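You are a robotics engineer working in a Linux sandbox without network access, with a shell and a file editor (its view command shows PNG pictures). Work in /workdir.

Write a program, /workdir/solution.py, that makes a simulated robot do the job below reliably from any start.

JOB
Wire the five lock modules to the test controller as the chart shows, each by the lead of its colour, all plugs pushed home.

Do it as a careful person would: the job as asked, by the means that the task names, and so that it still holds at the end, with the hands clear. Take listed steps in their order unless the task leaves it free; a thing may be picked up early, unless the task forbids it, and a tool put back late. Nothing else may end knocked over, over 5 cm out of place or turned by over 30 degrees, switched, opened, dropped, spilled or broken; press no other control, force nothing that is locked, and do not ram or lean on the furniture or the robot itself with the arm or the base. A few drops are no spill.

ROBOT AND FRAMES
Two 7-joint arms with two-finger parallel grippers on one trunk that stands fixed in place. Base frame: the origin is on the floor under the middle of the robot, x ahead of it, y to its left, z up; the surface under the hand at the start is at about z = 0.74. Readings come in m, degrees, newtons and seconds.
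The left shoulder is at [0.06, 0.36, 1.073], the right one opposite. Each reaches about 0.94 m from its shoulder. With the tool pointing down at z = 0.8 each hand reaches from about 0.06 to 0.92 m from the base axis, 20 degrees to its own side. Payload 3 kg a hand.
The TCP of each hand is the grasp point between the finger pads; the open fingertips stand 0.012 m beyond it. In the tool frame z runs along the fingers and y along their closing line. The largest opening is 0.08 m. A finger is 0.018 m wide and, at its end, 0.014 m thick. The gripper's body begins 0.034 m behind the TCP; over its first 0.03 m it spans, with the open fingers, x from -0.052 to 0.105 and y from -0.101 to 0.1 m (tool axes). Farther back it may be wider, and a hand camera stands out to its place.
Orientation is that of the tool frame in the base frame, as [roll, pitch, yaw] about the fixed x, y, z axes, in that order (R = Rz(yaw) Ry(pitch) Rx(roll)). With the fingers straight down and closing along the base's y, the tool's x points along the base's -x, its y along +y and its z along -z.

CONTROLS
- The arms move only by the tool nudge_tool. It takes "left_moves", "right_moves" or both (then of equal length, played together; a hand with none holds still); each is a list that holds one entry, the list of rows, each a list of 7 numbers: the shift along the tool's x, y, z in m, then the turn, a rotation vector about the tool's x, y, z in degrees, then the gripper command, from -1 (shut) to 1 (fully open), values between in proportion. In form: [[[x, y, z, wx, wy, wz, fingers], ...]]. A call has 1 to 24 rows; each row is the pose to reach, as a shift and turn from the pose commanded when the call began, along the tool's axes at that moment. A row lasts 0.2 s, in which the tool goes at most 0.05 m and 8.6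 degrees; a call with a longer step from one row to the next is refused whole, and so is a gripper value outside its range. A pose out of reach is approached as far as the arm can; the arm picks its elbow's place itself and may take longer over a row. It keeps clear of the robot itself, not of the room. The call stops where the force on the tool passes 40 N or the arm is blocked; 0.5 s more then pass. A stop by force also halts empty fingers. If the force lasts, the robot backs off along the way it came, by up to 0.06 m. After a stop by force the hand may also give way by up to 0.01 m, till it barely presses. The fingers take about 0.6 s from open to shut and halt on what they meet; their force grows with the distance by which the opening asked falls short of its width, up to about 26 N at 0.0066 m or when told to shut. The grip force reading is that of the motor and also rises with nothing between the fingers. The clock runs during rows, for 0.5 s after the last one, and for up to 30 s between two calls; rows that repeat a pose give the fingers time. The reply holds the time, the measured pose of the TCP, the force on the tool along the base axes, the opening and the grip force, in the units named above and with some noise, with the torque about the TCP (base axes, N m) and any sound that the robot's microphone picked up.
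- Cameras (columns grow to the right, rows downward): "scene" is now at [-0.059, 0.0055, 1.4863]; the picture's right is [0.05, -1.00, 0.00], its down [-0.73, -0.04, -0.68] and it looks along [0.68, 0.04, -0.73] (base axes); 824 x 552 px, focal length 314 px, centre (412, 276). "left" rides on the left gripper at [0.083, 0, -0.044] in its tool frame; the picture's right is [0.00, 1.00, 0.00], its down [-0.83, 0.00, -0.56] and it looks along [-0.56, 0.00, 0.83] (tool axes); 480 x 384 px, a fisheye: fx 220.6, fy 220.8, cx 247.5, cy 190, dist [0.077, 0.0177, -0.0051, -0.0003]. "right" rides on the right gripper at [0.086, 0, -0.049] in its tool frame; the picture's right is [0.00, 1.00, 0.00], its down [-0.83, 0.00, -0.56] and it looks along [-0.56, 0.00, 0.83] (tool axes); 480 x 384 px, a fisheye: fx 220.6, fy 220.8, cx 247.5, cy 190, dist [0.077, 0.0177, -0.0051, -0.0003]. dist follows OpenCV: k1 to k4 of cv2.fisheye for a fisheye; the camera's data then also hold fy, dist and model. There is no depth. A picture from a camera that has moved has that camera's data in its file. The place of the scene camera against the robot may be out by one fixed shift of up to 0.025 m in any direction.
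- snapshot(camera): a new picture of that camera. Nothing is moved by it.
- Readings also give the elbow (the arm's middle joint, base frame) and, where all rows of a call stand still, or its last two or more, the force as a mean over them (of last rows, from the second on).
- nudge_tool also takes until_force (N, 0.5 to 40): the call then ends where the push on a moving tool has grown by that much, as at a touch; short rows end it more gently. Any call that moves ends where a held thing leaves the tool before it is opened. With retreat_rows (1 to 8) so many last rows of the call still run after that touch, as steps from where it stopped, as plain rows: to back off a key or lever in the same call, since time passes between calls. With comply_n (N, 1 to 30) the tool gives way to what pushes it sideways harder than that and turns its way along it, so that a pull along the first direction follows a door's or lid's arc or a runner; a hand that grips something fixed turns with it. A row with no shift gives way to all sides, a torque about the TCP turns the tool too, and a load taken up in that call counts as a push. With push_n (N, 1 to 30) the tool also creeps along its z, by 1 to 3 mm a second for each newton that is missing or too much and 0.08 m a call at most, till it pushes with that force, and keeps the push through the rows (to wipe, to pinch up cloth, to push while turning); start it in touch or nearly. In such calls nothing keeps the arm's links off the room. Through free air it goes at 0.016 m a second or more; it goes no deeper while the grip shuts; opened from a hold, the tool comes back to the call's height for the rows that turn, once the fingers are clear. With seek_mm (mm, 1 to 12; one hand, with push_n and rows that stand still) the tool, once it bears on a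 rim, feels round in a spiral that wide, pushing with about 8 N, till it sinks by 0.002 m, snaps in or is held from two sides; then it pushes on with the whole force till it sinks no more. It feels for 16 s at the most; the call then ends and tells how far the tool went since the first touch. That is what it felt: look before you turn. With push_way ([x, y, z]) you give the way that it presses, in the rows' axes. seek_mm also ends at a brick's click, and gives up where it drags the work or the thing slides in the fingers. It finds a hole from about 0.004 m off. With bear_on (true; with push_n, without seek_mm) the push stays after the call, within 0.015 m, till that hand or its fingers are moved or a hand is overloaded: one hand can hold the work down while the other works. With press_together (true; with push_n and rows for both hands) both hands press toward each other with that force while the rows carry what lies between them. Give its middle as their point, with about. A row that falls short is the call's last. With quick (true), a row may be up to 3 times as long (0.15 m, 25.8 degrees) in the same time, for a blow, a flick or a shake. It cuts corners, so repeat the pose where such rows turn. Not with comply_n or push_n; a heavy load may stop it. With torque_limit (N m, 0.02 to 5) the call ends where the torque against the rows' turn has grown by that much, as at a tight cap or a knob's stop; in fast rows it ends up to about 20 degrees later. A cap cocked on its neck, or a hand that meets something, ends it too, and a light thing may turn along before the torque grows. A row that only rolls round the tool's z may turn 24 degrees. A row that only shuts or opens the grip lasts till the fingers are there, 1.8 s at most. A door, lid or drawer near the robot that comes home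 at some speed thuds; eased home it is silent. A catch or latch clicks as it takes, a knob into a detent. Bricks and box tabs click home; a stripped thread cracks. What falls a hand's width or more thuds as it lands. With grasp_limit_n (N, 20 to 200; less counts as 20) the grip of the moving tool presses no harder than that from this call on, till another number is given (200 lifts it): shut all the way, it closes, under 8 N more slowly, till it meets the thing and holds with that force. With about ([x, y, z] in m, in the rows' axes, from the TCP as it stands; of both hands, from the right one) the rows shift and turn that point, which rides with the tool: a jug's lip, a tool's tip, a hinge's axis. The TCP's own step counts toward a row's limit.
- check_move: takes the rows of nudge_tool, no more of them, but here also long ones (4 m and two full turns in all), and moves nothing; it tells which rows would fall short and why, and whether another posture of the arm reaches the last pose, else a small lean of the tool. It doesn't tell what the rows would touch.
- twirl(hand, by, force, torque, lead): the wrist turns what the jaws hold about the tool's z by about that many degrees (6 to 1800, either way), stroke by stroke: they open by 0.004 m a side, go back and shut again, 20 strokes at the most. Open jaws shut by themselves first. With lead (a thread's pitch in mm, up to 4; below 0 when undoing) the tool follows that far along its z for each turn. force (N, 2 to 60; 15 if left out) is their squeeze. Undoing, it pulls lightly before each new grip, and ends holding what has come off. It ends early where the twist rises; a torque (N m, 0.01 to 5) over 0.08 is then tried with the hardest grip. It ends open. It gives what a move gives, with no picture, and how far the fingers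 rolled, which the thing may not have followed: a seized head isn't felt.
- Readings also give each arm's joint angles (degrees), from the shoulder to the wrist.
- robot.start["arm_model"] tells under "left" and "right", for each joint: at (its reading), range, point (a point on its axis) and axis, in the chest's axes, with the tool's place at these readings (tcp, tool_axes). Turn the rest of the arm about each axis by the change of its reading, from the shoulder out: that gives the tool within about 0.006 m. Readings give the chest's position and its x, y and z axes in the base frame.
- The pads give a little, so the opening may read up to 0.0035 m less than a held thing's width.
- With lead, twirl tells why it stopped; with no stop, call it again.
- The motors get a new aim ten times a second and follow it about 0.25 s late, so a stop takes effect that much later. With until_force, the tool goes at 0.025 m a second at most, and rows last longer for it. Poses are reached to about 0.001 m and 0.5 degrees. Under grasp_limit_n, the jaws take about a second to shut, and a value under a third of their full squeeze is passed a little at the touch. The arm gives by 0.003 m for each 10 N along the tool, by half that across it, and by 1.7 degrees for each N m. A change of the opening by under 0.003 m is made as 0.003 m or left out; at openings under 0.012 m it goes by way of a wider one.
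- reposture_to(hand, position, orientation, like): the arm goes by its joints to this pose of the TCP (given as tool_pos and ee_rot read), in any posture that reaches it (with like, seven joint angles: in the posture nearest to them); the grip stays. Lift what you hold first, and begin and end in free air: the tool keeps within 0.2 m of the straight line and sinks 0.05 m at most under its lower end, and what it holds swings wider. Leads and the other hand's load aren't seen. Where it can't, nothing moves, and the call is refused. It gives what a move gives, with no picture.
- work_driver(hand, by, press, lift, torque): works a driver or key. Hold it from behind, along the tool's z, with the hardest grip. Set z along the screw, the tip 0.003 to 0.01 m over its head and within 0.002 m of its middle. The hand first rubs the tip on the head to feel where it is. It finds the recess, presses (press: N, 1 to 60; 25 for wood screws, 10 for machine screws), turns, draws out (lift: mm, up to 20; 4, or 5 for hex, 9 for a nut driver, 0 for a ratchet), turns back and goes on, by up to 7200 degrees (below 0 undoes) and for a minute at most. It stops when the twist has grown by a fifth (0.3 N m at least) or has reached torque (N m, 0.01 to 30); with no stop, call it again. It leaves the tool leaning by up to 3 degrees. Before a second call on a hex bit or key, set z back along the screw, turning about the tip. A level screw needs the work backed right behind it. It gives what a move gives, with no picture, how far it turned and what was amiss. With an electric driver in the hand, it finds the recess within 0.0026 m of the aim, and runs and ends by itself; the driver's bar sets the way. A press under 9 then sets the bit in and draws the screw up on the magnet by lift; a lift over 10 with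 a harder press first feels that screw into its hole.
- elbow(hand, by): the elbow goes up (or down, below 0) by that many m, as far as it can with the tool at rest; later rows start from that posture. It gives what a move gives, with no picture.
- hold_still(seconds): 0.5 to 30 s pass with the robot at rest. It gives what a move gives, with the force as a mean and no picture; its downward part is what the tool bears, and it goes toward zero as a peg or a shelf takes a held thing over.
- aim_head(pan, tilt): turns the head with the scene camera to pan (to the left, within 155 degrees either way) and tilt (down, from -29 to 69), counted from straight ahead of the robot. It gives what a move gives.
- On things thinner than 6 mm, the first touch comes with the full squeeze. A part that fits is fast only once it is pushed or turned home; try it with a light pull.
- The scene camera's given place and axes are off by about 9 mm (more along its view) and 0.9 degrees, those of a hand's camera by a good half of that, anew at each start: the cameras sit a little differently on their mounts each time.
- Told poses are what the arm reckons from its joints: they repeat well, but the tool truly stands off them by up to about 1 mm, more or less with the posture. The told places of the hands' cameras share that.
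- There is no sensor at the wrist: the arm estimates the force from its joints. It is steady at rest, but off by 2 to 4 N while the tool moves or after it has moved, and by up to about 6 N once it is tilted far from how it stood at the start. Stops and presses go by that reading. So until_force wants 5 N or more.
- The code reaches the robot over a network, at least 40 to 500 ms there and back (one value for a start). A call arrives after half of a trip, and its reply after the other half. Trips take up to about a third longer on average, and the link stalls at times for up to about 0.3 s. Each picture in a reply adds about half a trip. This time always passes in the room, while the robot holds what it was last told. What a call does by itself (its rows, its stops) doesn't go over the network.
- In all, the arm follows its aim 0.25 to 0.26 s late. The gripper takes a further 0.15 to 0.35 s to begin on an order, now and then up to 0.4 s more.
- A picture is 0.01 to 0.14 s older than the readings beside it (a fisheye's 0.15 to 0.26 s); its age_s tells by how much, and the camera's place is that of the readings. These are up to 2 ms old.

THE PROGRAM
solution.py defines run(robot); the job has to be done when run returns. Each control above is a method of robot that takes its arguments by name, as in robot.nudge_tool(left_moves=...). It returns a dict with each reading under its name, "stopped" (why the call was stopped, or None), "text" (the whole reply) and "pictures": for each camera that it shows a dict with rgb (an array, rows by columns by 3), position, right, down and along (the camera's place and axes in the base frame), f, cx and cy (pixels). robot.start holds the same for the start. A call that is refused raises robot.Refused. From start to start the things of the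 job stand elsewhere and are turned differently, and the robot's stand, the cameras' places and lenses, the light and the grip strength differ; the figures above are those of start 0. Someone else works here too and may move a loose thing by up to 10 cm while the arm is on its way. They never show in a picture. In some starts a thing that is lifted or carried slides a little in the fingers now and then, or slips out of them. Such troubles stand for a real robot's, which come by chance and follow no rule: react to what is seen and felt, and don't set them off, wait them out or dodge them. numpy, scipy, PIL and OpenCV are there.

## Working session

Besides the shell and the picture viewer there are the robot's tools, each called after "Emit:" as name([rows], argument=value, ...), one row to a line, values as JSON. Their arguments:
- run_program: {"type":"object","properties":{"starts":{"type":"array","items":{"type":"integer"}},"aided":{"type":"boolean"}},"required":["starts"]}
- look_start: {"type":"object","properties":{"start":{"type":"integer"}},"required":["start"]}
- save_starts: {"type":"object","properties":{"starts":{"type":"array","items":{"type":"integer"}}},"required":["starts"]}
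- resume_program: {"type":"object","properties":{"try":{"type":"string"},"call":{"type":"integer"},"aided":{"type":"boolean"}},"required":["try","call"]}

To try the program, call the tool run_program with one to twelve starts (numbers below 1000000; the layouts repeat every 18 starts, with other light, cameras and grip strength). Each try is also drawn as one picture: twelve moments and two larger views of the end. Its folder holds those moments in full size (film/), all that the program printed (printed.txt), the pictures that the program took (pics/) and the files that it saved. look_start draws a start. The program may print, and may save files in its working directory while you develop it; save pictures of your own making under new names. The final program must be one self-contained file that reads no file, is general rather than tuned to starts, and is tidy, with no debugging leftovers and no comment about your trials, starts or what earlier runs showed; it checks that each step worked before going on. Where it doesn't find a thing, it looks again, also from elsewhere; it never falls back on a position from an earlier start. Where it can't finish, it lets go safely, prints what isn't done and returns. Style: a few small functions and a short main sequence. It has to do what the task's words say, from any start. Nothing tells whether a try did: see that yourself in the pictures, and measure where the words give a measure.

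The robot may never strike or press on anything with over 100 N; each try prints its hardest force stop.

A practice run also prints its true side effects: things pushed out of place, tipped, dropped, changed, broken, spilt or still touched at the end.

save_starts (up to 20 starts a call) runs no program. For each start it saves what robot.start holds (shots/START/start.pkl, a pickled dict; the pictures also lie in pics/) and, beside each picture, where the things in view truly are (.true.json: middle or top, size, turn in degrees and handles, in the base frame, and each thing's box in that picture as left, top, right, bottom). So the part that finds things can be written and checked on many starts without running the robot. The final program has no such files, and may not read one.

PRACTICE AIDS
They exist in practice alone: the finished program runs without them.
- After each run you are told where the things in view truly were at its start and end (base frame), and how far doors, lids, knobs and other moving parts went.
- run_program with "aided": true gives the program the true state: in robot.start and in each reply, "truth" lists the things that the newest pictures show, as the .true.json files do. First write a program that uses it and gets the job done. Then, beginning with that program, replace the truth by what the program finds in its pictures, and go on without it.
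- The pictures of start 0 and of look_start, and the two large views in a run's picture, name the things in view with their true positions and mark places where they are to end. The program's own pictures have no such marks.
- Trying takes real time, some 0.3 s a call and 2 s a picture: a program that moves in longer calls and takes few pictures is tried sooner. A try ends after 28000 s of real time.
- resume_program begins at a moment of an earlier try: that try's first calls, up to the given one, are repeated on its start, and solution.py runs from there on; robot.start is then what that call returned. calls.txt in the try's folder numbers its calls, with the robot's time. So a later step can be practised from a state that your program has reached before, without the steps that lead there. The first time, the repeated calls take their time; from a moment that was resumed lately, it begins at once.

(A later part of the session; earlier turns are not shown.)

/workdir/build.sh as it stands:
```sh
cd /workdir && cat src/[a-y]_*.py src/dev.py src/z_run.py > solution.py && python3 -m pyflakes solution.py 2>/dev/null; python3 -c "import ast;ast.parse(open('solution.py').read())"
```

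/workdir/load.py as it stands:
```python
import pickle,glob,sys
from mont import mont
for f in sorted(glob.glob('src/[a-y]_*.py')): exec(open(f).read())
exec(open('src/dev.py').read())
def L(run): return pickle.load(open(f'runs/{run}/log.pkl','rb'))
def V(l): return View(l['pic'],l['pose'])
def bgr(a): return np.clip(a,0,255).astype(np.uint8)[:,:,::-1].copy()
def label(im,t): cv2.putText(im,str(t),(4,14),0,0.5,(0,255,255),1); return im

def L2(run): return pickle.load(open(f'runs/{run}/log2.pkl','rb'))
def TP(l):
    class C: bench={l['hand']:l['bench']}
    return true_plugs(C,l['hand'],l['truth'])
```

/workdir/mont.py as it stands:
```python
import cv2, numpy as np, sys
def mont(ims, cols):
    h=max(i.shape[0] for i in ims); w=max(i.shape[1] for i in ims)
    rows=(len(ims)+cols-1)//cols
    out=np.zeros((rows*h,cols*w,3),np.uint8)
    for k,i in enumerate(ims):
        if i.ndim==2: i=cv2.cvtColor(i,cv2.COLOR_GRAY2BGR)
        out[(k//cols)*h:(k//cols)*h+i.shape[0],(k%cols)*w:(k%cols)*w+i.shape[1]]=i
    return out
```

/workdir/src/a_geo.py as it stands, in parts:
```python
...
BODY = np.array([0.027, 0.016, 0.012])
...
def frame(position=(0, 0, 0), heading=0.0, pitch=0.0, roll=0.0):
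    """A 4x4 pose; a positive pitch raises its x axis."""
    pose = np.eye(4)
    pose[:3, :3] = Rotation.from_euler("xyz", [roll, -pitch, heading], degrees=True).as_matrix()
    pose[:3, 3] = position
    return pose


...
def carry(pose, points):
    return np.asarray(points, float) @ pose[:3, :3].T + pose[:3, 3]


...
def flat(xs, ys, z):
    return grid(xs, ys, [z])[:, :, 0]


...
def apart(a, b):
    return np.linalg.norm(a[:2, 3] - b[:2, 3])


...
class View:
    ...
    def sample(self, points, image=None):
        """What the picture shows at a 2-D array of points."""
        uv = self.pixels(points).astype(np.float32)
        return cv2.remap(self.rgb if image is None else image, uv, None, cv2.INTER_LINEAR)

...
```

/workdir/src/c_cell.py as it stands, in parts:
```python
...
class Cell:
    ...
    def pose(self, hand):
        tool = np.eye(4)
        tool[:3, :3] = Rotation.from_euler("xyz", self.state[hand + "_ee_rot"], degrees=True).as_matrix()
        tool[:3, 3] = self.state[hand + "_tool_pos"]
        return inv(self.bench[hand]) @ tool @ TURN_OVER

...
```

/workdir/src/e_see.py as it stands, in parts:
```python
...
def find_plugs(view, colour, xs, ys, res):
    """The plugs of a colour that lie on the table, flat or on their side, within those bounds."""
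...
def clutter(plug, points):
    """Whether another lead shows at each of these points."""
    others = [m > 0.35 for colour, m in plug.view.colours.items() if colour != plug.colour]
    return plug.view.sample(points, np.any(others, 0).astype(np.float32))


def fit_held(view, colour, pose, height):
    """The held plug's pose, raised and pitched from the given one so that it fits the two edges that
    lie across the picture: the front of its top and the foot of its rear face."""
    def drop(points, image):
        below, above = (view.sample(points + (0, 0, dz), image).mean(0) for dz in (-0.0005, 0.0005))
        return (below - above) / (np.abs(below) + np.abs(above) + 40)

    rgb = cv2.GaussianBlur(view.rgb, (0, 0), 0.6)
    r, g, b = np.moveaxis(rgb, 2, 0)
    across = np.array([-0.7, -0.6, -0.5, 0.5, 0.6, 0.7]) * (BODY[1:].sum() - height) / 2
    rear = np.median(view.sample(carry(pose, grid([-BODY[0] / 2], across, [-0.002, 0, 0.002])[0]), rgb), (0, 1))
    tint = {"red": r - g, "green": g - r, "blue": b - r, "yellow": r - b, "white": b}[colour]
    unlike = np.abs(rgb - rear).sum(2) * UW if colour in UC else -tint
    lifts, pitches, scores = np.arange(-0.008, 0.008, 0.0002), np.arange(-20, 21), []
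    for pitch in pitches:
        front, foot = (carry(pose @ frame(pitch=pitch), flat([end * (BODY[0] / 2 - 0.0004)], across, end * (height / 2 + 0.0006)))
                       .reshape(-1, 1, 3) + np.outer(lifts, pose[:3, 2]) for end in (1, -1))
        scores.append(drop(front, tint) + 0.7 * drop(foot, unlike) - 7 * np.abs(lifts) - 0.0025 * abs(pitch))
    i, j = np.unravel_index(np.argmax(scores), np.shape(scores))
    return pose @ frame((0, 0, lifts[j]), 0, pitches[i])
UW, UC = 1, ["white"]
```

```bash
cd /workdir && cat src/f_plan.py src/g_do.py src/z_run.py src/dev.py
```

```text
# ---------------------------------------------------------------- planning

# A side grip holds a plug as it goes into a socket. Its fingers may come down off the plug, at
# entry, and slide to it, brushing other cables aside. The other grips only serve to lay it elsewhere.
Grip = namedtuple("Grip", "cost plug hand pose entry opening turn kinds plugs_in")
SIDE_TILT, SIDE_OPENING, END_OPENING = 12, 0.024, 0.038
GRIP_WAYS = ([(0, entry, [SIDE_TILT]) for entry in (0, 0.012, -0.012, 0.024, -0.024, 0.036)]
             + [(180, 0, [0, 12]), (90, 0, [0, 12, 22]), (-90, 0, [0, 12, 22])])


class Progress:
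    """What is known of the job so far."""

    def __init__(self):
        self.filled, self.home, self.rolled = set(), set(), set()
        self.loose, self.rows, self.tried, self.misses = [], {}, Counter(), 0

    def plugged(self, plug):
        self.filled, self.home, self.loose = self.filled | {plug.socket}, self.home | {plug.socket}, self.others(plug)

    def laid(self, plug):
        """In its new place a plug gets a fresh chance."""
        self.rolled.discard(plug.socket)
        self.tried = Counter({kind: count for kind, count in self.tried.items() if kind[:2] != (plug.socket, 0)})

    def ends(self, colour):
        """A lead's loose plugs, the one for the module first."""
        return sorted((plug for plug in self.loose if plug.colour == colour), key=lambda plug: plug.socket not in CASES)

    def others(self, plug):
        return [other for other in self.loose if other.socket != plug.socket]

    def mate(self, plug):
        """The plug at the lead's other end, if that is loose too."""
        return next((other for other in self.others(plug) if other.colour == plug.colour), None)

    def anchor(self, plug):
        """Where the plug's cable comes from, and how far from there the plug can lie."""
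        other_end, = set(WIRING[plug.colour]) - {plug.socket}
        mate = self.mate(plug)
        return (mate.pose, 0.52) if mate else (frame(socket_at(other_end) - (0.06, 0, 0)), 0.41)


def grip_pose(plug_pose, turn=0, tilt=SIDE_TILT, tip=0.005, shift=-0.003):
    """The hand over a lying plug, with the middle of its fingertips at that height."""
    x, y, _ = carry(plug_pose, (shift, 0, 0))
    return frame((x, y, tip), angles(plug_pose)[0] + turn, tilt) @ frame((0, 0, 0.012))


def at_socket(name):
    """The hand as it holds a plug that is home."""
    return raised(grip_pose(frame(socket_at(name) - (BODY[0] / 2, 0, 0))), SOCKET_Z - BODY[2] / 2)


def stance(cell, hand, pose):
    """How far the wrist stands from the shoulder, seen from above, and how far the hand is turned outward."""
    x, y = carry(cell.bench[hand] @ pose, (0, 0, 0.207))[:2] - (0.06, 0.36 * HANDS[hand])
    return np.hypot(x, y), HANDS[hand] * (angles(pose)[0] - np.degrees(np.arctan2(y, x)))


def reaches(cell, hand, pose):
    distance, twist = stance(cell, hand, pose)
    return distance < 0.78 and -170 < twist < 140 and abs(angles(pose)[0]) < 165


def cramp(cell, hand, pose):
    distance, twist = stance(cell, hand, pose)
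    return 4 * max(0.40 - distance, 0) + 0.01 * max(twist - 110, 0)


@functools.cache
def hand_outline(opening):
    fingers = [(x, side * (opening / 2 + y), z) for x in (-0.009, 0.009) for side in (-1, 1)
               for y, z in ((0, -0.012), (0.014, -0.012), (0.014, 0.004), (0.022, 0.012), (0.035, 0.022))]
    parts = [flat([-0.021, 0.021], np.linspace(-0.102, 0.102, 21), 0.034), flat([0.055], [-0.018, 0.018], 0.043),
             flat([-0.115, -0.072], [-0.02, 0.02], 0.04), grid([-0.04, 0.055], [-0.045, 0.045], [0.12, 0.2, 0.3]), np.array(fingers)]
    return np.vstack([part.reshape(-1, 3) for part in parts])


def is_clear(pose, opening, filled, margin=0.004):
    """Whether the hand would be clear of the rig and of the plugs that are in it."""
    x, y, z = carry(pose, hand_outline(opening)).T
    x, at_rig = x + margin, (y > -0.366 - margin) & (y < 0.29 + margin)
    height = np.select([x > 0.08, at_rig & (x > 0.044), at_rig & (x > 0.025), at_rig & (x > 0)], [1, 0.18, 0.095, 0.072])
    for name in filled:
        height = np.maximum(height, 0.044 * ((x > -0.037) & (np.abs(y - SOCKETS[name][0]) < 0.008 + margin)))
    return bool((z > height).all())


def on_plugs(points, plugs):
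    """Whether any of the points lies over one of the plugs."""
    return any((np.abs(carry(inv(plug.pose), points)[..., :2]) < BODY[:2] / 2 + 0.001).all(-1).any() for plug in plugs)


def under_hand(pose, opening):
    """Points on the table between the fingers and under them."""
    level = frame((*carry(pose, (0, 0, -0.012))[:2], 0.008), angles(pose)[0])
    along, out = np.arange(-0.010, 0.0101, 0.002), opening / 2 + np.arange(0, 0.0141, 0.002)
    between = np.arange(-opening / 2 + 0.003, opening / 2 - 0.002, 0.002)
    return carry(level, flat(along, between, 0)), carry(level, flat(along, np.r_[-out, out], 0))


def takers(cell, plug, job):
    """The hands that may take a plug to its socket. A loose lead is carried by both ends at once,
    so that it neither drags nor twists."""
    if job.mate(plug):
        return ["left" if plug.socket == WIRING[plug.colour][0] else "right"]
    return [hand for hand in HANDS if reaches(cell, hand, at_socket(plug.socket))]


def best_grip(cell, plug, job, hands=tuple(HANDS)):
    """The cheapest way to take a plug, or None."""
    others, found = job.others(plug), []
    span = plug.pose[1, 3] - job.anchor(plug)[0][1, 3]
    lies_well = plug.socket not in job.rolled and (abs(span) > 0.33 or not job.mate(plug))
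    turn_to_lay = np.copysign(90, span) - angles(plug.pose)[0]
    for (turn, entry, tilts), hand in itertools.product(GRIP_WAYS, hands):
        opening, shift = (END_OPENING if abs(turn) == 90 else SIDE_OPENING), -0.003 * (turn == 0)
        _, under = under_hand(grip_pose(plug.pose, turn, shift=shift), opening)
        tip = 0.0085 if abs(turn) == 90 else 0.005 + 0.002 * (clutter(plug, under).mean() > 0.02)
        for tilt in tilts:
            pose, start = (grip_pose(plug.pose, turn, tilt, tip, shift + s) for s in (0, entry))
            if all(is_clear(p, opening, job.filled) and reaches(cell, hand, p) for p in (pose, start)) \
                    and abs(angles(pose)[0] + turn_to_lay) < 150:
                between, landing = under_hand(start, opening)
                plugs_in = turn == 0 and lies_well and hand in takers(cell, plug, job)
                kinds = [(plug.socket, hand), (plug.socket, turn), (plug.socket, turn, entry)]
                cost = (12 * min(clutter(plug, between).mean(), 0.12) + 1.5 * clutter(plug, landing).mean() + 8 * abs(entry)
                        + 3 * on_plugs(landing, others) + 0.8 * on_plugs(under, others) + 1.2 * (not plugs_in)
                        + 0.3 * (abs(turn) == 90) + 0.4 * sum(job.tried[kind] for kind in kinds) + cramp(cell, hand, pose)
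                        + 0.2 * (HANDS[hand] * (plug.pose[1, 3] + SOCKETS[plug.socket][0] + 0.04) < 0))
                found.append(Grip(cost, plug, hand, pose, start, opening, turn, kinds, plugs_in))
                break
    return min(found, key=lambda grip: grip.cost, default=None)


def first_things_first(grips):
    """A plug that has to be laid elsewhere is dealt with alone, before its lead is plugged in."""
    return sorted((grip for grip in grips if not grip.plugs_in), key=lambda grip: grip.cost)[:1] or grips


def next_grips(cell, job):
    """The grips to make next. The lead nearest to the rig goes first, unless it keeps giving trouble;
    before it, plugs that its cable would shut in against the rig are moved out."""
    for colour in sorted(job.rows, key=lambda colour: (job.tried[colour] // 5, -job.rows[colour])):
        ends, (left, right) = job.ends(colour), (SOCKETS[name][0] for name in WIRING[colour])
        if len(ends) < len(set(WIRING[colour]) - job.filled) and job.misses < 2:
            return []
        grips = [grip for plug in ends if (grip := best_grip(cell, plug, job))]
        shut_in = [grip for plug in job.loose if plug.colour != colour and plug.pose[0, 3] > -0.105
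                   and right - 0.03 < plug.pose[1, 3] < left + 0.03 and (grip := best_grip(cell, plug, job))
                   and not grip.plugs_in and not job.tried[grip.kinds[0]]]
        if grips:
            job.tried[colour] += 1
            grips = first_things_first(grips)
            return first_things_first(shut_in) if shut_in and grips[0].plugs_in else grips
    return []


def free_spots(cell, grip, held, job):
    """Poses of the hand that lay its plug ready for a side grip, with the lead drawn out so that
    its twist doesn't roll the plug over; the best first."""
    plug, spots = grip.plug, []
    (anchor, length), hands = job.anchor(plug), takers(cell, plug, job)
    for x, y in grid(np.arange(-0.212, -0.12, 0.012), np.arange(-0.45, 0.451, 0.012)).reshape(-1, 2):
        heading = np.degrees(np.arctan2(y - anchor[1, 3], x - anchor[0, 3]))
        spot = frame((x, y, plug.pose[2, 3]), np.clip(heading, -90, 90))
        pose, slack = spot @ inv(held), length - apart(spot, anchor)
        if -0.01 < slack < 0.25 and reaches(cell, grip.hand, pose) and is_clear(pose, END_OPENING, job.filled):
            bed, room = (carry(spot, flat(np.arange(-a, a, 0.002), np.arange(-b, b, 0.002), -0.002))
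                         for a, b in ((0.022, 0.012), (0.035, 0.034)))
            strain = min((cramp(cell, hand, grip_pose(spot)) for hand in hands if reaches(cell, hand, grip_pose(spot))), default=3)
            spots.append((8 * clutter(plug, bed).mean() + 3 * clutter(plug, room).mean() + 3 * on_plugs(room, job.others(plug))
                          + 3 * apart(spot, plug.pose) + 8 * max(slack - 0.06, 0) + strain, pose))
    return [pose for _, pose in sorted(spots, key=lambda spot: spot[0])]


# ---------------------------------------------------------------- handling

CARRY_Z = 0.07


def aside(hand, *ys):
    """Where an idle hand waits while the other works at those places."""
    side = HANDS[hand]
    return frame((-0.06, side * (0.45 + max(0, *(side * y for y in ys))), 0.2), 0, -15)


def look_closely(cell, grips, job):
    """The grips as planned anew from just above their plugs; none if a plug isn't there."""
    poses = {hand: aside(hand, grips[0].pose[1, 3]) for hand in HANDS}
    for grip in grips:
        x, y = grip.plug.pose[:2, 3]
        poses[grip.hand] = frame((min(x, -0.03), y, 0.10), angles(grip.pose)[0], 4)
    if not cell.travel(poses):
        return []
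    anew = []
    for grip in grips:
        x, y = grip.plug.pose[:2, 3]
        seen = find_plugs(cell.look(grip.hand), grip.plug.colour, (x - 0.045, x + 0.045), (y - 0.045, y + 0.045), 0.0005)
        seen = [plug._replace(socket=grip.plug.socket) for plug in seen if apart(plug.pose, grip.plug.pose) < 0.025]
        dbg_close(cell, grip.hand, grip.plug, seen)
        if not (seen and (new := best_grip(cell, seen[0], job, [grip.hand]))):
            return []
        anew.append(new._replace(plugs_in=new.plugs_in and grip.plugs_in))
    return first_things_first(anew)


def seize(cell, grip, job):
    """Closes the fingers on a plug; gives its pose in the hand, or None if their width is wrong."""
    hand, plug = grip.hand, grip.plug
    dbg("grip", plug.socket, hand, grip.kinds[2][1:], "t%.0f" % angles(grip.pose)[1], grip.cost, grip.plugs_in, np.round(cell.state[hand + "_joint angles"]).astype(int))
    cell.fingers[hand] = grip.opening
    if not cell.move({hand: [raised(grip.entry, 0.05), raised(grip.entry, 0.016)]}, step=0.03):
        return None
    cell.move({hand: [grip.entry, grip.pose]}, step=0.003, until_force=10)
    dbg("down", (cell.pose(hand)[:3, 3] - grip.pose[:3, 3]) * 1000)
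    if not cell.is_at(hand, grip.pose):
        return None
    width, here = cell.grip(hand, 0.0), cell.pose(hand)
    dbg("width", width)
    if not (0.024 < width < 0.037 if abs(grip.turn) == 90 else 0.0095 < width < 0.018):
        return None
    lies_flat = abs(grip.turn) == 90 or 0.0136 < width < 0.0154
    if grip.plugs_in and not lies_flat and SOCKETS[plug.socket][1] == "flat":
        job.rolled.add(plug.socket)
        return None
    level = frame((*here[:2, 3], BODY[2 if lies_flat else 1] / 2), angles(here)[0])
    centre = carry(level, (carry(inv(level), plug.pose[:3, 3])[0], 0, 0))
    return inv(here) @ frame(centre, angles(here)[0] - grip.turn)


def lay(cell, poses):
    """Sets the held plugs down with the hands at these poses; whether they got there."""
    paths = {hand: [at_height(cell.pose(hand), CARRY_Z), at_height(pose, CARRY_Z), raised(pose, 0.015)]
             for hand, pose in poses.items()}
    if not (cell.can_follow(paths) and cell.move(paths, step=0.03)):
        return False
    cell.move({hand: [raised(pose, 0.001)] for hand, pose in poses.items()}, step=0.003, until_force=8)
    return True


def put_down(cell, grips, held, job):
    """Puts a whole lead back as it lay, or a single plug at a free spot."""
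    grips = [grip for grip in grips if cell.holds(grip.hand)]
    if len(grips) == 2 and lay(cell, {grip.hand: grip.pose for grip in grips}):
        dbg("put back")
        return
    for grip in grips:
        for pose in [*free_spots(cell, grip, held[grip.hand], job)[:60:10], grip.pose]:
            if not cell.holds(grip.hand) or lay(cell, {grip.hand: pose}):
                break
        dbg("lay", (cell.pose(grip.hand) @ held[grip.hand])[:3, 3], angles(cell.pose(grip.hand) @ held[grip.hand]))
        job.laid(grip.plug)


def let_go(cell, hands):
    """Opens the fingers a little and draws the hands up and away from the rig."""
    paths = {}
    for hand in hands:
        if cell.fingers[hand] == 0:
            cell.grip(hand, max(cell.width(hand) + 0.009, SIDE_OPENING))
        here = cell.pose(hand)
        clear = frame((min(here[0, 3] - 0.005, -0.06), here[1, 3], max(here[2, 3], 0.11)), *angles(here))
        paths[hand] = [frame((-0.004, 0, 0.025)) @ here, clear]
    cell.move(paths)


def press(cell, hand):
    """Pushes firmly, then eases off."""
    cell.push(hand, 30, 1.6)
    dbg_pushed(cell, hand, "plain")
    cell.push(hand, 6, 1.0)


def plug_in(cell, grip, held, job):
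    """Carries the held plug to its socket and pushes it home; whether it snapped in. The other hand
    makes way, or brings the lead's other end along."""
    def before(gap, drop=0.0):
        return frame(socket - (BODY[0] / 2 + gap, 0, drop)) @ inv(held)

    hand, name = grip.hand, grip.plug.socket
    other, = HANDS.keys() - {hand}
    socket, pin = socket_at(name), PIN[SOCKETS[name][1]]
    waiting = frame((-0.075, socket[1] + 0.35 * HANDS[other], CARRY_Z), 45 * HANDS[other], SIDE_TILT)
    paths = {hand: [at_height(cell.pose(hand), CARRY_Z), at_height(before(0.05), CARRY_Z), before(0.032, 0.003)],
             other: [at_height(cell.pose(other), CARRY_Z), waiting] if cell.holds(other) else [aside(other, socket[1])]}
    if not (reaches(cell, hand, before(0)) and cell.can_follow({**paths, hand: [*paths[hand], before(0)]})
            and cell.move(paths, step=0.03) and cell.holds(hand)):
        return False
    view = cell.look(hand)
    seen = find_socket(view, name, 0.004)
    socket = socket if seen is None else seen
    dbg_held(cell, hand, name, held, view, seen)
    height = BODY[2] if cell.width(hand) > 0.013 else BODY[1]
    held = inv(cell.pose(hand)) @ fit_held(view, COLOUR[name], cell.pose(hand) @ held, height)
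    dbg_fit(cell, hand, name, held, seen)
    cell.heard("snap")
    if cell.move({hand: [before(pin + 0.004)]}, step=0.006) and cell.holds(hand):
        cell.push(hand, 10, 1.4)
        dbg_pushed(cell, hand, "light")
        if job.tried[name] or cell.pose(hand)[0, 3] < before(pin + 0.001)[0, 3]:
            cell.push(hand, 30, 0.4, seek_mm=4)
            dbg_pushed(cell, hand, "feel")
        press(cell, hand)
        job.tried[name] += 1
    if cell.heard("snap"):
        return True
    cell.move({hand: [before(0.032)]}, step=0.006)
    return False


def move_plugs(cell, planned, job):
    """Takes plugs to their sockets or else to better places on the table; whether they could be taken."""
    grips, held = look_closely(cell, planned, job), {}
    for grip in grips:
        if (pose := seize(cell, grip, job)) is None:
            break
        held[grip.hand] = pose
    for grip in grips[len(held):][:1] or grips or planned:
        job.tried.update(grip.kinds)
    taken = bool(grips) and len(held) == len(grips)
    if taken:
        cell.move({hand: [at_height(cell.pose(hand), 0.045)] for hand in held}, step=0.015)
        for grip in grips:
            if not (grip.plugs_in and cell.holds(grip.hand) and plug_in(cell, grip, held[grip.hand], job)):
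                break
            job.plugged(grip.plug)
            let_go(cell, [grip.hand])
        put_down(cell, grips, held, job)
    if hands := [grip.hand for grip in grips if grip.plug.socket not in job.home]:
        let_go(cell, hands)
    return taken


def press_home(cell, name, job):
    """Takes hold of a plug that sticks in its socket and pushes it home."""
    pose = at_socket(name)
    hand, idle = sorted(HANDS, key=lambda hand: stance(cell, hand, pose)[0])
    if cell.travel({hand: frame((-0.04, 0, 0.05)) @ pose, idle: aside(idle, pose[1, 3])}) and cell.move({hand: [raised(pose, 0.025)]}):
        if cell.move({hand: [pose]}, step=0.003, until_force=10) and cell.grip(hand, 0.0) > 0.008:
            dbg("again", name)
            press(cell, hand)
            if cell.heard("snap") or cell.pose(hand)[0, 3] > pose[0, 3] - 0.002:
                job.home.add(name)
    let_go(cell, [hand])


def wire(cell, job):
    """Looks, moves a lead or a plug, and looks again, till all are home."""
    for _ in range(MAX_STEPS):
        survey(cell, job)
        if len(job.home) == len(SOCKETS):
            return
        if job.filled - job.home:
            press_home(cell, min(job.filled - job.home), job)
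            job.misses = 0
        elif (grips := next_grips(cell, job)) and move_plugs(cell, grips, job):
            job.misses = 0
        elif job.misses < 11:
            job.misses += 1
        else:
            raise GiveUp("no further plug can be taken")
    raise GiveUp("too many attempts")


MAX_STEPS = 26


def run(robot):
    cell, job = Cell(robot), Progress()
    hook(cell)
    try:
        calibrate(cell)
        wire(cell, job)
    except GiveUp as reason:
        print("Stopped:", reason)
    finally:
        dbg("DONE", len(job.home), sorted(SOCKETS.keys() - job.home))
        save_log()

import pickle, os
LOG = []
CELL = []
def fmt(a):
    if isinstance(a, np.ndarray): return np.array2string(np.round(a, 4 if np.abs(a).max(initial=0) < 1.5 else 1), separator=',', suppress_small=True).replace(' ', '').replace('\n', '')
    if isinstance(a, (float, np.floating)): return '%.4g' % a
    return str(a)
LINES = []
def dbg(*a):
    line = ' '.join(['[%5.1f]' % (CELL[0].state['time'] if CELL else 0), *[fmt(x) for x in a]])
    LINES.append(line)
    if not CELL or a[0] == 'DONE': print(line)
def hook(cell):
    CELL.append(cell); cell.truth = []
    look = cell.look
    def look2(hand):
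        import sys
        view = look(hand)
        f = sys._getframe(1)
        tag = f.f_code.co_name if not f.f_code.co_name.startswith('<') else f.f_back.f_code.co_name
        LOG.append(dict(hand=hand, tag=tag, pic=view.picture, pose=view.pose.copy(), grip=cell.pose(hand), width=cell.width(hand), bench=cell.bench[hand].copy(), time=cell.state['time'], joints=cell.state[hand + '_joint angles'], truth=cell.truth))
        view.k = len(LOG) - 1
        return view
    cell.look = look2
    class Spy:
        def __init__(s, r): s.r = r; s.n = 0
        def __getattr__(s, name):
            a = getattr(s.r, name)
            if not callable(a) or name in ('Refused', 'start'): return a
            def call(**kw):
                r = a(**kw); s.n += 1
                if name == 'snapshot': cell.truth = r.get('truth', [])
                if r.get('stopped') or r.get('heard', 'snap') != 'snap':
                    dbg('   call', s.n, name, str(r.get('stopped'))[:110], r.get('heard', ''), [v for k, v in r.items() if 'first touch' in k])
                return r
            return call
    cell.robot = Spy(cell.robot)
def true_plugs(cell, hand, truth=None):
    out = []
    for t in (cell.truth if truth is None else truth):
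        if t['name'].endswith('plug'):
            col = t['name'].split()[0]
            p = inv(cell.bench[hand]) @ frame(t['centre'], t['yaw'] + 90, t['tilt'] - 90)
            out.append((col, p @ frame((-0.002 if col == 'green' else 0, 0, 0))))
    return out
def save_log():
    pickle.dump(LOG, open('log.pkl', 'wb')); open('log.txt', 'w').write('\n'.join(LINES) + '\n')
def nearest_true(cell, hand, colour, pose, truth=None):
    P = [p for c, p in true_plugs(cell, hand, truth) if c == colour]
    return min(P, key=lambda p: apart(p, pose)) if P else None
def perr(pose, true):
    if true is None: return '?'
    d = inv(frame(true[:3, 3], angles(true)[0])) @ pose
    return '(%.1f %.1f %.1f h%.0f p%.0f)' % (*(d[:3, 3] * 1000), angles(d)[0], angles(true)[1])
def dbg_survey(cell, plugs, done, views):
    out = []
    for p in plugs:
        l = LOG[p.view.k]; t = nearest_true(cell, l['hand'], p.colour, p.pose, l['truth'])
        bad = t is not None and (apart(t, p.pose) > 0.008 or 20 < abs(wrap(angles(t)[0] - angles(p.pose)[0])) < 160)
        out.append('%s:%.0f,%.0f,%.0f/%.1f%s' % (p.socket, *(p.pose[:2, 3] * 1000), angles(p.pose)[0], p.score, '!BAD' + perr(p.pose, t) if bad else ''))
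    dbg('survey #%d' % (len(LOG) - 2), 'MISSING' if len(plugs) + len(done) < 10 else '', *out, 'in %d min %.2f' % (len(done), min([max(shows_plug_in(v, n) for v in views) for n in done], default=0)))
def dbg_options(options):
    dbg('  opts', *['%s:%.1f%s' % (p.socket, c, '' if g.plugs_in else 'r') for c, p, g in sorted(options, key=lambda o: o[0])])
def dbg_close(cell, hand, plug, seen):
    dbg('close #%d' % (len(LOG) - 1), plug.socket, *(['%.2f' % seen[0].score, perr(seen[0].pose, nearest_true(cell, hand, plug.colour, seen[0].pose))] if seen else ['NOT SEEN']))
HELD = {}
def dbg_held(cell, hand, name, held, view, seen):
    LOG[-1].update(held=held, colour=COLOUR[name], socket=name); HELD.update(held=held, name=name)
    p = cell.pose(hand) @ held
    dbg('held #%d' % (len(LOG) - 1), perr(p, nearest_true(cell, hand, COLOUR[name], p)), 'sock', None if seen is None else np.round((seen - socket_at(name))[1:] * 1000, 1), 'j', np.round(cell.state[hand + '_joint angles'])[[0, 2, 4, 5]].astype(int))
def dbg_fit(cell, hand, name, held, seen):
    p = cell.pose(hand) @ held; t = nearest_true(cell, hand, COLOUR[name], p); d = inv(HELD['held']) @ held; HELD.update(held=held)
    if t is not None and seen is not None: t = frame(seen - socket_at(name)) @ t
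    dbg('fit', 'z%.1f p%.0f' % (d[2, 3] * 1000, angles(d)[1]), '' if t is None else 'tipz %.1f' % (1000 * (carry(p, (0.0225, 0, 0))[2] - t[2, 3] - 0.0225 * t[2, 0] * np.sign(t[0, 0]))))
def dbg_pushed(cell, hand, tag):
    p = cell.pose(hand) @ HELD.get('held', np.eye(4))
    dbg('pushed', tag, '%.1f' % (-1000 * (BODY[0] / 2 + p[0, 3])), 'snap' if 'snap' in cell.sounds else '')
def dbg_can(reply):
    if 'would fall short' in reply['text']: dbg('CANNOT', reply['text'][:200].replace('\n', ' '))
def dbg_short(cell, goal):
    if not cell.state.get('stopped'):
        dbg('SHORT', *[(h, fmt((cell.pose(h)[:3, 3] - p[:3, 3]) * 1000), fmt(angles(cell.pose(h)) - angles(p)), cell.state[h + '_joint angles']) for h, p in goal.items() if not cell.is_at(h, p)])
```

```bash
cd /workdir && cat t9.py && cat brief.py && ls && python3 t9.py
```

```text
exec(open('load.py').read())
import os
if not os.path.exists('heldall.pkl') or 'new' in sys.argv:
    H=[(r[5:],k,l) for r in sorted(glob.glob('runs/01[3-9]_*')+glob.glob('runs/02*_*')) if os.path.exists(r+'/log.pkl') for k,l in enumerate(L(r[5:])) if 'held' in l and l['truth']]
    pickle.dump(H,open('heldall.pkl','wb'))
for a in sys.argv[1:]:
    if '=' in a: exec(a)
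H=pickle.load(open('heldall.pkl','rb')); E={}; ims=[]
for s,k,l in H:
    v=V(l); p=l['grip']@l['held']
    t=min([q for c,q in TP(l) if c==l['colour']],key=lambda q:apart(q,p))
    if not(0.0136<l['width']<0.0154 and abs(angles(t)[0])<8 and apart(t,p)<0.006): continue
    q=find_socket(v,l['socket'],0.004)
    if q is not None: t=frame(q-socket_at(l['socket']))@t
    f=fit_held(v,l['colour'],p,BODY[2]); tip=(0.0225,0,0)
    d=(carry(f,tip)-carry(t,tip))*1000; dp=angles(f)[1]-angles(t)[1]
    E.setdefault(l['colour'],[]).append([d[2],dp,(carry(p,tip)-carry(t,tip))[2]*1000,-angles(t)[1]])
    if abs(dp)>5 or abs(d[2])>2: ims.append((s,k,round(d[2],1),round(dp)))
for c,e in E.items(): e=np.array(e); print(c,len(e),'mean',np.round(e.mean(0),1),'std',np.round(e.std(0),1),'max',np.round(np.abs(e).max(0),1))
print(ims)
import sys,re
def brief(run,t0=0,t1=1e9):
    line=''
    for l in open(f'runs/{run}/log.txt').read().split('\n'):
        if not l.startswith('['): continue
        t=float(l[1:l.index(']')]); b=l[l.index(']')+1:].strip()
        if not t0<=t<=t1 or b.startswith(('opts','cal ','scene','hand rig','pushed light')) or 'it sank' in b: continue
        if b.startswith('survey'):
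            if line: print(line)
            line='%3.0f %s%s%s'%(t,b.split()[1],' MISS' if 'MISSING' in b else '',''.join(' '+x.split(':')[0]+'!BAD' for x in b.split() if 'BAD' in x)); continue
        w=b.split()
        if w[0]=='down':
            d=eval(b[5:]); b='' if max(map(abs,d))<2 else 'down'+str([round(x) for x in d]).replace(' ','')
        elif w[0]=='close':
            m=re.search(r'\((\S+) (\S+) (\S+) h(\S+) p(\S+)\)',b)
            b=w[2]+' NOTSEEN' if 'NOT' in b else ('' if not m or (abs(float(m[1]))<4.5 and abs(float(m[2]))<3.5 and abs(float(m[5]))<8 and not 10<abs(float(m[4]))<170) else w[2]+m[0])
        elif w[0]=='grip':
            j=eval(w[8]); b=w[1]+':'+w[2][0]+('' if w[3]+w[4]=='(0,0)' else w[3]+w[4]+w[5])+('' if float(w[6])<(1.0 if w[7]=='True' else 2.2) else ' c%.1f'%float(w[6]))+(' '+w[8] if max(abs(j[2]),abs(j[4]))>70 else '')
        elif w[0]=='width': b='w%.0f'%(float(w[1])*1000)
        elif w[0]=='held':
            m=re.search(r'\((\S+) (\S+) (\S+) h(\S+) p(\S+)\)',b)
            b=('' if not m or (max(abs(float(m[i])) for i in (1,2,3))<3.5 and abs(float(m[5]))<6) else 'held'+m[0])+(' nosock' if 'None' in b else '')
        elif w[0]=='fit': b='' if len(w)<5 or abs(float(w[4]))<2 else b
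        elif w[0]=='pushed': b='feel' if w[1]=='feel' else 'OK' if 'snap' in b else 'FAIL '+' '.join(w[2:])
        elif w[0]=='lay':
            a=eval(w[1]); c=eval(w[2]); b='lay %d,%d,%d h%d'%(a[0]*1000,a[1]*1000,a[2]*1000,c[0])
        elif w[0]=='SHORT': b=re.sub(r"[' ]|\.\d*",'',b)
        elif w[0]=='unwind': b='unw-'+w[1][0]+(w[2] if t0 else '')
        elif w[0]=='call' and 'by as much as' in b: b='touch'
        elif w[0]=='call': b='!'+re.sub(r'\(\w+ hand\)','',' '.join(w[1:]).replace('nudge_tool stopped in ','').replace('the commanded pose is now the measured one',''))[:60]
        if b: line+=' '+b[:110]
    print(line)
a=sys.argv[1:]
if len(a)>1 and '_' not in a[1]: brief(a[0],*map(float,a[1:]))
else:
    for r in a: print(r); brief(r)
ba.py
ba0.pkl
base.py
brief.py
build.sh
close.py
ex1.py
ex2.py
ex3.py
ex4.py
ex5.py
ex6.py
ex7.py
geo.py
held.py
held009.pkl
held013.pkl
heldall.pkl
lay18.pkl
load.py
mk.py
mont.py
orth.py
pics
pushes.py
raw.py
replay.py
runs
shots
solution.py
src
src_009
src_013
start0
t1.py
t10.py
t11.py
t12.py
t13.py
t14.py
t15.py
t16.py
t17.py
t18.py
t19.py
t2.py
t3.py
t4.py
t5.py
t6.py
t7.py
t8.py
t9.py
v
x.py
yellow 25 mean [ 0.2 -0.   0.2  0.6] std [0.6 0.9 1.1 2.4] max [1.6 2.1 3.8 9. ]
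white 25 mean [-0.5 -1.6 -0.2  0. ] std [0.7 5.1 1.3 2.5] max [ 2.2 22.7  4.5 10. ]
green 28 mean [-0.2 -1.3 -0.1 -0.4] std [0.5 1.  1.3 3.9] max [ 1.2  4.1  4.4 17. ]
blue 27 mean [ 0.1 -0.6  0.5  1.5] std [0.8 0.9 1.3 2.8] max [1.5 2.2 3.3 9. ]
red 27 mean [ 0.  -0.5 -0.  -0.6] std [0.6 0.9 1.  1.4] max [1.5 2.  2.5 5. ]
[('013_start14', 20, np.float64(-2.2), -23), ('014_start11', 33, np.float64(-0.1), 9), ('014_start14', 29, np.float64(0.2), 6)]
```

```bash
cd /workdir && python3 - <<'E'
import re
s=open('src/e_see.py').read()
i=s.index('def fit_held')
s=s[:i]+'''def fit_held(view, colour, pose, height):
    """The held plug's pose, raised and pitched from the given one so that it fits the two edges that
    lie across the picture: the front of its top and the foot of its rear face. A white plug's foot
    is easily mistaken for the rig behind it, so its pitch has to show more plainly."""
    def drop(points):
        below, above = (view.sample(points + (0, 0, dz), tint).mean(0) for dz in (-0.0005, 0.0005))
        return (below - above) / (np.abs(below) + np.abs(above) + 40)

    r, g, b = np.moveaxis(cv2.GaussianBlur(view.rgb, (0, 0), 0.6), 2, 0)
    tint = {"red": r - g, "green": g - r, "blue": b - r, "yellow": r - b, "white": b}[colour]
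    across = np.array([-0.7, -0.6, -0.5, 0.5, 0.6, 0.7]) * (BODY[1:].sum() - height) / 2
    lifts, pitches, scores = np.arange(-0.008, 0.008, 0.0002), np.arange(-20, 21), []
    for pitch in pitches:
        front, foot = (carry(pose @ frame(pitch=pitch), flat([end * (BODY[0] / 2 - 0.0004)], across, end * (height / 2 + 0.0006)))
                       .reshape(-1, 1, 3) + np.outer(lifts, pose[:3, 2]) for end in (1, -1))
        scores.append(drop(front) - (FW if colour == "white" else 0.7) * drop(foot) - 7 * np.abs(lifts) - (PW if colour == "white" else 0.0025) * abs(pitch))
    i, j = np.unravel_index(np.argmax(scores), np.shape(scores))
    return pose @ frame((0, 0, lifts[j]), 0, pitches[i])
FW, PW = 0.7, 0.0025
'''
open('src/e_see.py','w').write(s)
E
sh build.sh; for a in "FW=0.7 PW=0.0025" "FW=0.7 PW=0.01" "FW=0.7 PW=0.02" "FW=0 PW=0.0025" "FW=0 PW=1"; do echo $a; python3 t9.py $a | grep -v -E '^(yel|gre|blu|red)'; done
```

```text
FW=0.7 PW=0.0025
white 25 mean [-0.6 -1.9 -0.2  0. ] std [0.9 4.2 1.3 2.5] max [ 2.1 12.7  4.5 10. ]
[('013_start14', 20, np.float64(-0.5), -13), ('013_start16', 66, np.float64(-1.5), -7), ('014_start1', 41, np.float64(-2.1), -7), ('014_start11', 29, np.float64(0.9), 8), ('014_start16', 20, np.float64(-1.1), -8), ('014_start4', 42, np.float64(-1.6), -8), ('014_start7', 41, np.float64(-1.4), -6)]
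FW=0.7 PW=0.01
white 25 mean [-0.2 -0.1 -0.2  0. ] std [0.8 2.9 1.3 2.5] max [ 1.8  9.7  4.5 10. ]
[('013_start14', 20, np.float64(0.0), -10), ('014_start11', 29, np.float64(0.9), 8)]
FW=0.7 PW=0.02
white 25 mean [-0.3 -0.3 -0.2  0. ] std [0.7 2.6 1.3 2.5] max [ 1.7  9.7  4.5 10. ]
[('013_start14', 20, np.float64(0.0), -10), ('014_start11', 29, np.float64(0.5), 7)]
FW=0 PW=0.0025
white 25 mean [-0.2  0.1 -0.2  0. ] std [0.6 2.4 1.3 2.5] max [ 1.5  9.7  4.5 10. ]
[('013_start14', 20, np.float64(0.0), -10), ('014_start11', 37, np.float64(-0.2), 6)]
FW=0 PW=1
white 25 mean [-0.2  0.  -0.2  0. ] std [0.6 2.4 1.3 2.5] max [ 1.5  9.7  4.5 10. ]
[('013_start14', 20, np.float64(0.0), -10), ('014_start11', 37, np.float64(-0.2), 6)]
```

```bash
cd /workdir && python3 - <<'E'
s=open('src/e_see.py').read()
i=s.index('def fit_held')
s=s[:i]+'''def fit_held(view, colour, pose, height):
    """The held plug's pose, raised and pitched from the given one so that it fits the two edges that
    lie across the picture: the front of its top and, unless it is white, the foot of its rear face."""
    def drop(points):
        below, above = (view.sample(points + (0, 0, dz), tint).mean(0) for dz in (-0.0005, 0.0005))
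        return (below - above) / (np.abs(below) + np.abs(above) + 40)

    r, g, b = np.moveaxis(cv2.GaussianBlur(view.rgb, (0, 0), 0.6), 2, 0)
    tint = {"red": r - g, "green": g - r, "blue": b - r, "yellow": r - b, "white": b}[colour]
    across = np.array([-0.7, -0.6, -0.5, 0.5, 0.6, 0.7]) * (BODY[1:].sum() - height) / 2
    lifts, pitches, scores = np.arange(-0.008, 0.008, 0.0002), np.arange(-20, 21), []
    for pitch in pitches:
        front, foot = (carry(pose @ frame(pitch=pitch), flat([end * (BODY[0] / 2 - 0.0004)], across, end * (height / 2 + 0.0006)))
                       .reshape(-1, 1, 3) + np.outer(lifts, pose[:3, 2]) for end in (1, -1))
        scores.append(drop(front) - 0.7 * (colour != "white") * drop(foot) - 7 * np.abs(lifts) - 0.0025 * abs(pitch))
    i, j = np.unravel_index(np.argmax(scores), np.shape(scores))
    return pose @ frame((0, 0, lifts[j]), 0, pitches[i])
'''
open('src/e_see.py','w').write(s)
E
sh build.sh; python3 t9.py; python3 brief.py 014_start1 014_start4 014_start14 ; grep -h "pushed" runs/014_*/log.txt | grep -v light | grep -v snap
```

```text
yellow 25 mean [ 0.2 -0.   0.2  0.6] std [0.6 0.9 1.1 2.4] max [1.6 2.1 3.8 9. ]
white 25 mean [-0.2  0.1 -0.2  0. ] std [0.6 2.4 1.3 2.5] max [ 1.5  9.7  4.5 10. ]
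green 28 mean [-0.2 -1.3 -0.1 -0.4] std [0.5 1.  1.3 3.9] max [ 1.2  4.1  4.4 17. ]
blue 27 mean [ 0.1 -0.6  0.5  1.5] std [0.8 0.9 1.3 2.8] max [1.5 2.2 3.3 9. ]
red 27 mean [ 0.  -0.5 -0.  -0.6] std [0.6 0.9 1.  1.4] max [1.5 2.  2.5 5. ]
[('013_start14', 20, np.float64(0.0), -10), ('014_start11', 37, np.float64(-0.2), 6)]
014_start1
 22 #10 J4:r(90,0)t12 w27 lay -211,-329,7 h-90 unw-r
 50 #13 KEYPAD:l(-90,0)t-0 w27 lay -200,198,7 h89 unw-l
 74 #16 KEYPAD:l w15 J4:r [121,38,-84,158,63,40,73] w15 OK OK unw-l unw-r
141 #22 POWER:r(180,0)t12 w15 lay -212,-246,7 h-90 unw-r
170 #25 J3:l(-90,0)t-0 w27 lay -200,222,7 h88
190 #28 POWER:l w15 lay -211,-257,6 h-90
214 #31 POWER:r [125,41,-82,154,64,44,91] w15 J3:l w15 OK OK unw-l unw-r
276 #37 FINGER:l(0,0.012)t12 w15 J2:r w15 OK OK
326 #43 DOOR:r w15 J5:l w15 OK OK
375 #49 MOTOR:r w15 J1:l [125,35,-86,161,61,37,74] w15 OK OK unw-l
433 #55 DONE 10 []
014_start4
 unw-l unw-r
 40 #10 J4:r(90,0)t12 w27 lay -164,-306,7 h-90 unw-r
 73 #13 KEYPAD:l(-90,0)t12 w27 lay -140,222,7 h87
 99 #16 KEYPAD(1.7 2.1 -1.5 h-0 p-9) KEYPAD:l w15 J4:r w14 held(0.3 -0.4 -1.0 h-1 p-9) OK OK
157 #22 POWER:r(90,0)t-0 w27 lay -151,-293,6 h-90
181 #25 J3:l(-90,0)t-0 w27 !106 row 3 : the held thing left the tool;  [] lay -123,232,55 h87
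201 #28 J3:r(-90,0)t-0 c2.6 w27 lay -152,234,7 h89
228 #31 J3(1.3 1.5 -1.5 h-0 p-9) POWER:r w14 J3:l w15 OK held(1.3 0.6 -1.1 h-1 p-9) OK
286 #37 FINGER:l w15 J2:r w15 OK OK
343 #43 DOOR:r w14 J5:l w15 OK OK
399 #49 MOTOR:r w15 J1:l [123,33,-82,157,57,36,77] w14 OK OK unw-l
465 #55 DONE 10 []
014_start14
 unw-l unw-r
 33 #10 KEYPAD:l(-90,0)t-0 w27 lay -175,162,6 h89
 53 #13 J4:r(90,0)t-0 w27 lay -139,-330,6 h-85
 73 #16 KEYPAD:l [118,44,-78,148,64,46,92] w15 J4:r w15 OK OK unw-l
130 #22 J2:r(180,0)t-0 w15 touch lay -128,-390,10 h-90
152 #25 FINGER:l(0,0.012)t12 c1.3 w15 J2:r w15  nosock OK !120 row 2 : the force on the tool passed its limit at 55 N ( lay -127,-161,7 h-90 !125 nudge_tool None pop [] unw-r
200 #30 J2!BAD again FINGER FAIL -2.3
220 #32 again J4 FAIL -0.9
239 #34 J2:l w15 OK
269 #38 POWER:r(0,0.024)t12 c1.0 w15 J3:l(0,0.036)t12 w15 OK OK
321 #44 KEYPAD(5.2 -0.7 -2.9 h-4 p-0)
330 #47 KEYPAD!BAD MOTOR:r w15 J1:l w15 OK OK unw-l unw-r
390 #53 DOOR:r(0,-0.012)t12 w15 J5:l w15 FAIL 2.0 put back unw-l unw-r
444 #58 DOOR:r w15 J5:l(0,-0.012)t12 c1.2 w15 feel OK OK unw-l unw-r
504 #64
507 #66
510 #68
512 #70
514 #72
517 #74
519 #76
522 #78
524 #80
526 #82
529 #84
532 #86 DONE 9 ['KEYPAD']
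[237.5] pushed plain 5.2 
[212.1] pushed plain -2.3 
[231.7] pushed plain -0.9 
[417.7] pushed plain 2.0 
```

```bash
cd /workdir && awk -F'[][]' '$2>395 && $2<480' runs/014_start14/log.txt | cut -c1-220; grep -h "pushed plain" runs/014_*/log.txt | awk '{print $(NF-1)}' | tr '\n' ' '; grep -n "hardest" runs/014_start14/* -r | head -3; cat runs/014_start14/calls.txt | awk 'NR>255 && NR<275' | cut -c1-200
```

```text
[399.9] down [0.2058,-0.3343,-0.9436]
[400.9] width 0.0147
[400.9] grip J5 left (0, 0) t12 0.2619 True [-9,-6,25,169,-3,17,110]
[406.2] down [0.2339,0.5674,0.31]
[407.4] width 0.015
[411.9] held #57 (0.3 0.6 1.1 h-0 p-0) sock [0.,-0.2] j [20,-7,-4,1]
[411.9] fit z-0.8 p-2 tipz -0.2
[415.5] pushed light 9.7 
[417.7] pushed plain 2.0 
[426.2] put back
[434.1] unwind left [-82,10,107,125,-4,72,28]
[438.9] unwind right [85,-15,-66,127,-9,73,24]
[443.8] survey #58  KEYPAD:-55,126,23/0.8 J5:-219,291,90/0.9 DOOR:-132,-193,-77/0.9 in 7 min 0.95
[448.4] close #60 DOOR 1.08 (-0.6 1.3 0.1 h-0 p-0)
[448.4] close #61 J5 1.08 (-0.2 1.8 -0.3 h-0 p-0)
[448.4] grip DOOR right (0, 0) t12 0.9291 True [16,8,4,150,-12,23,109]
[452.9] down [0.1417,0.0971,0.3564]
[454.1] width 0.0147
[454.1] grip J5 left (0, -0.012) t12 1.17 True [-10,-6,26,169,-5,16,111]
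[460.3] down [-0.1884,0.1765,-0.29]
[461.5] width 0.015
[465.7] held #62 (0.8 0.0 0.5 h1 p-0) sock [0.2,0.2] j [17,-6,-14,1]
[465.7] fit z-0.0 p-1 tipz 0.1
[469.3] pushed light 9.7 
[469.3]    call 291 nudge_tool stopped in row 2 (right hand): it sank and bears again, or is held from two sides; the commanded pose is now t snap [[0.0196, -0.0002, -0.0004]]
[474.7] pushed feel -8.0 snap
[476.9] pushed plain -8.0 snap
-1.8 -0.3 -0.8 -0.5 -1.8 1.9 -0.4 -0.3 -0.2 -1.6 -0.2 -4.0 -0.1 plain -2.8 -5.9 -0.3 -1.7 0.1 -0.9 -1.4 -2.9 0.4 -2.9 plain plain -1.6 -2.1 -2.5 -0.5 -1.3 plain -8.0 -0.1 -2.9 -1.3 -3.6 -3.9 -1.4 -1.3 -2.1 -2.3 -1.2 -0.8 -1.6 1.0 0.3 -2.0 -1.0 0.4 -1.1 -1.9 0.1 -1.2 -2.0 -0.1 0.5 -0.8 -1.2 0.3 -1.6 -2.0 -0.8 -1.3 256 412.3 s snapshot
257 413.5 s nudge_tool
258 415.5 s nudge_tool
259 417.7 s nudge_tool
260 419.3 s nudge_tool
261 421.1 s nudge_tool
262 421.2 s check_move
263 424.6 s nudge_tool
264 426.2 s nudge_tool
265 427.4 s nudge_tool
266 428.9 s nudge_tool
267 430.1 s nudge_tool
268 433.1 s nudge_tool
269 434.1 s nudge_tool
270 437.7 s reposture_to
271 438.9 s nudge_tool
272 442.1 s reposture_to
273 443.8 s nudge_tool
274 444.2 s snapshot
```

```bash
cd /workdir && cat load.py && cat close.py && cat > t20.py <<'E'
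exec(open('load.py').read())
for run in sys.argv[1:]:
    out=[]
    for k,l in enumerate(L(run)):
        if l['tag']!='look_closely' or not l['truth']: continue
        v=V(l); g=l['grip']
        c,t=min(TP(l),key=lambda q:apart(q[1],g))
        x,y=t[:2,3]
        s=find_plugs(v,c,(x-0.03,x+0.03),(y-0.03,y+0.03),0.001)
        if not s: continue
        p=s[0]
        pin=carry(p.pose,flat(np.arange(0.004,0.03,0.002),np.arange(-0.012,0.0121,0.002),0))
        out.append('%d%s:%.2f'%(k,c[0],clutter(p,pin).mean()))
    print(run,*out)
E
python3 t20.py 014_start1 014_start4 014_start7 014_start11 014_start14 014_start16
```

```text
import pickle,glob,sys
from mont import mont
for f in sorted(glob.glob('src/[a-y]_*.py')): exec(open(f).read())
exec(open('src/dev.py').read())
def L(run): return pickle.load(open(f'runs/{run}/log.pkl','rb'))
def V(l): return View(l['pic'],l['pose'])
def bgr(a): return np.clip(a,0,255).astype(np.uint8)[:,:,::-1].copy()
def label(im,t): cv2.putText(im,str(t),(4,14),0,0.5,(0,255,255),1); return im

def L2(run): return pickle.load(open(f'runs/{run}/log2.pkl','rb'))
def TP(l):
    class C: bench={l['hand']:l['bench']}
    return true_plugs(C,l['hand'],l['truth'])
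# usage: close.py run k,k,k [run k,k ...] -> orthos round the hand of close looks
exec(open('load.py').read())
a=sys.argv[1:]; ims=[]
for r,ks in zip(a[::2],a[1::2]):
    g=L(r)
    for k in map(int,ks.split(',')):
        l=g[k]; x,y=l['grip'][:2,3]
        im=bgr(V(l).sample(flat(x-np.arange(-0.07,0.07,0.0005),y-np.arange(-0.07,0.07,0.0005),0.008)))
        ims.append(label(im,f'{r[4:]} #{k} {l["hand"][0]} {x*1000:.0f},{y*1000:.0f}'))
cv2.imwrite('v/a.png',mont(ims,5))
014_start1 12b:0.03 15b:0.01 18b:0.00 19b:0.00 24y:0.02 27y:0.00 30y:0.00 33y:0.00 34y:0.00 39w:0.02 40w:0.00 45g:0.00 46g:0.02 51r:0.00 52r:0.01
014_start4 12b:0.03 15b:0.02 18b:0.00 19b:0.00 24y:0.00 27y:0.00 30y:0.02 33y:0.00 34y:0.00 39w:0.00 40w:0.00 45g:0.15 46g:0.02 51r:0.00 52r:0.00
014_start7 12b:0.03 15b:0.03 18b:0.00 19b:0.00 24y:0.00 27y:0.00 30y:0.00 31y:0.01 36w:0.00 39w:0.00 40w:0.00 45g:0.09 46g:0.02 51r:0.00 52r:0.01
014_start11 12b:0.05 15b:0.04 18w:0.04 21b:0.07 22b:0.07 27w:0.00 28w:0.00 32w:0.01 36w:0.02 40g:0.01 43g:0.01 44g:0.02 49y:0.02 50y:0.00 55r:0.01 56r:0.02
014_start14 12b:0.03 15b:0.07 18b:0.02 19b:0.00 24w:0.00 27w:0.07 28w:0.00 36w:0.00 40y:0.00 41y:0.01 46b:0.00 49r:0.00 50r:0.01 55g:0.04 56g:0.02 60g:0.00 61g:0.02
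014_start16 12w:0.00 15w:0.00 18w:0.08 19w:0.00 24y:0.01 27y:0.23 30b:0.04 33y:0.05 34y:0.01 39b:0.01 40b:0.00 45g:0.00 46g:0.03 51r:0.01 52r:0.01
```

```bash
cd /workdir && python3 close.py 014_start14 27,15,55 014_start4 45 014_start7 45 014_start11 21,22 014_start16 18,27,33
```

```text
(no output)
```

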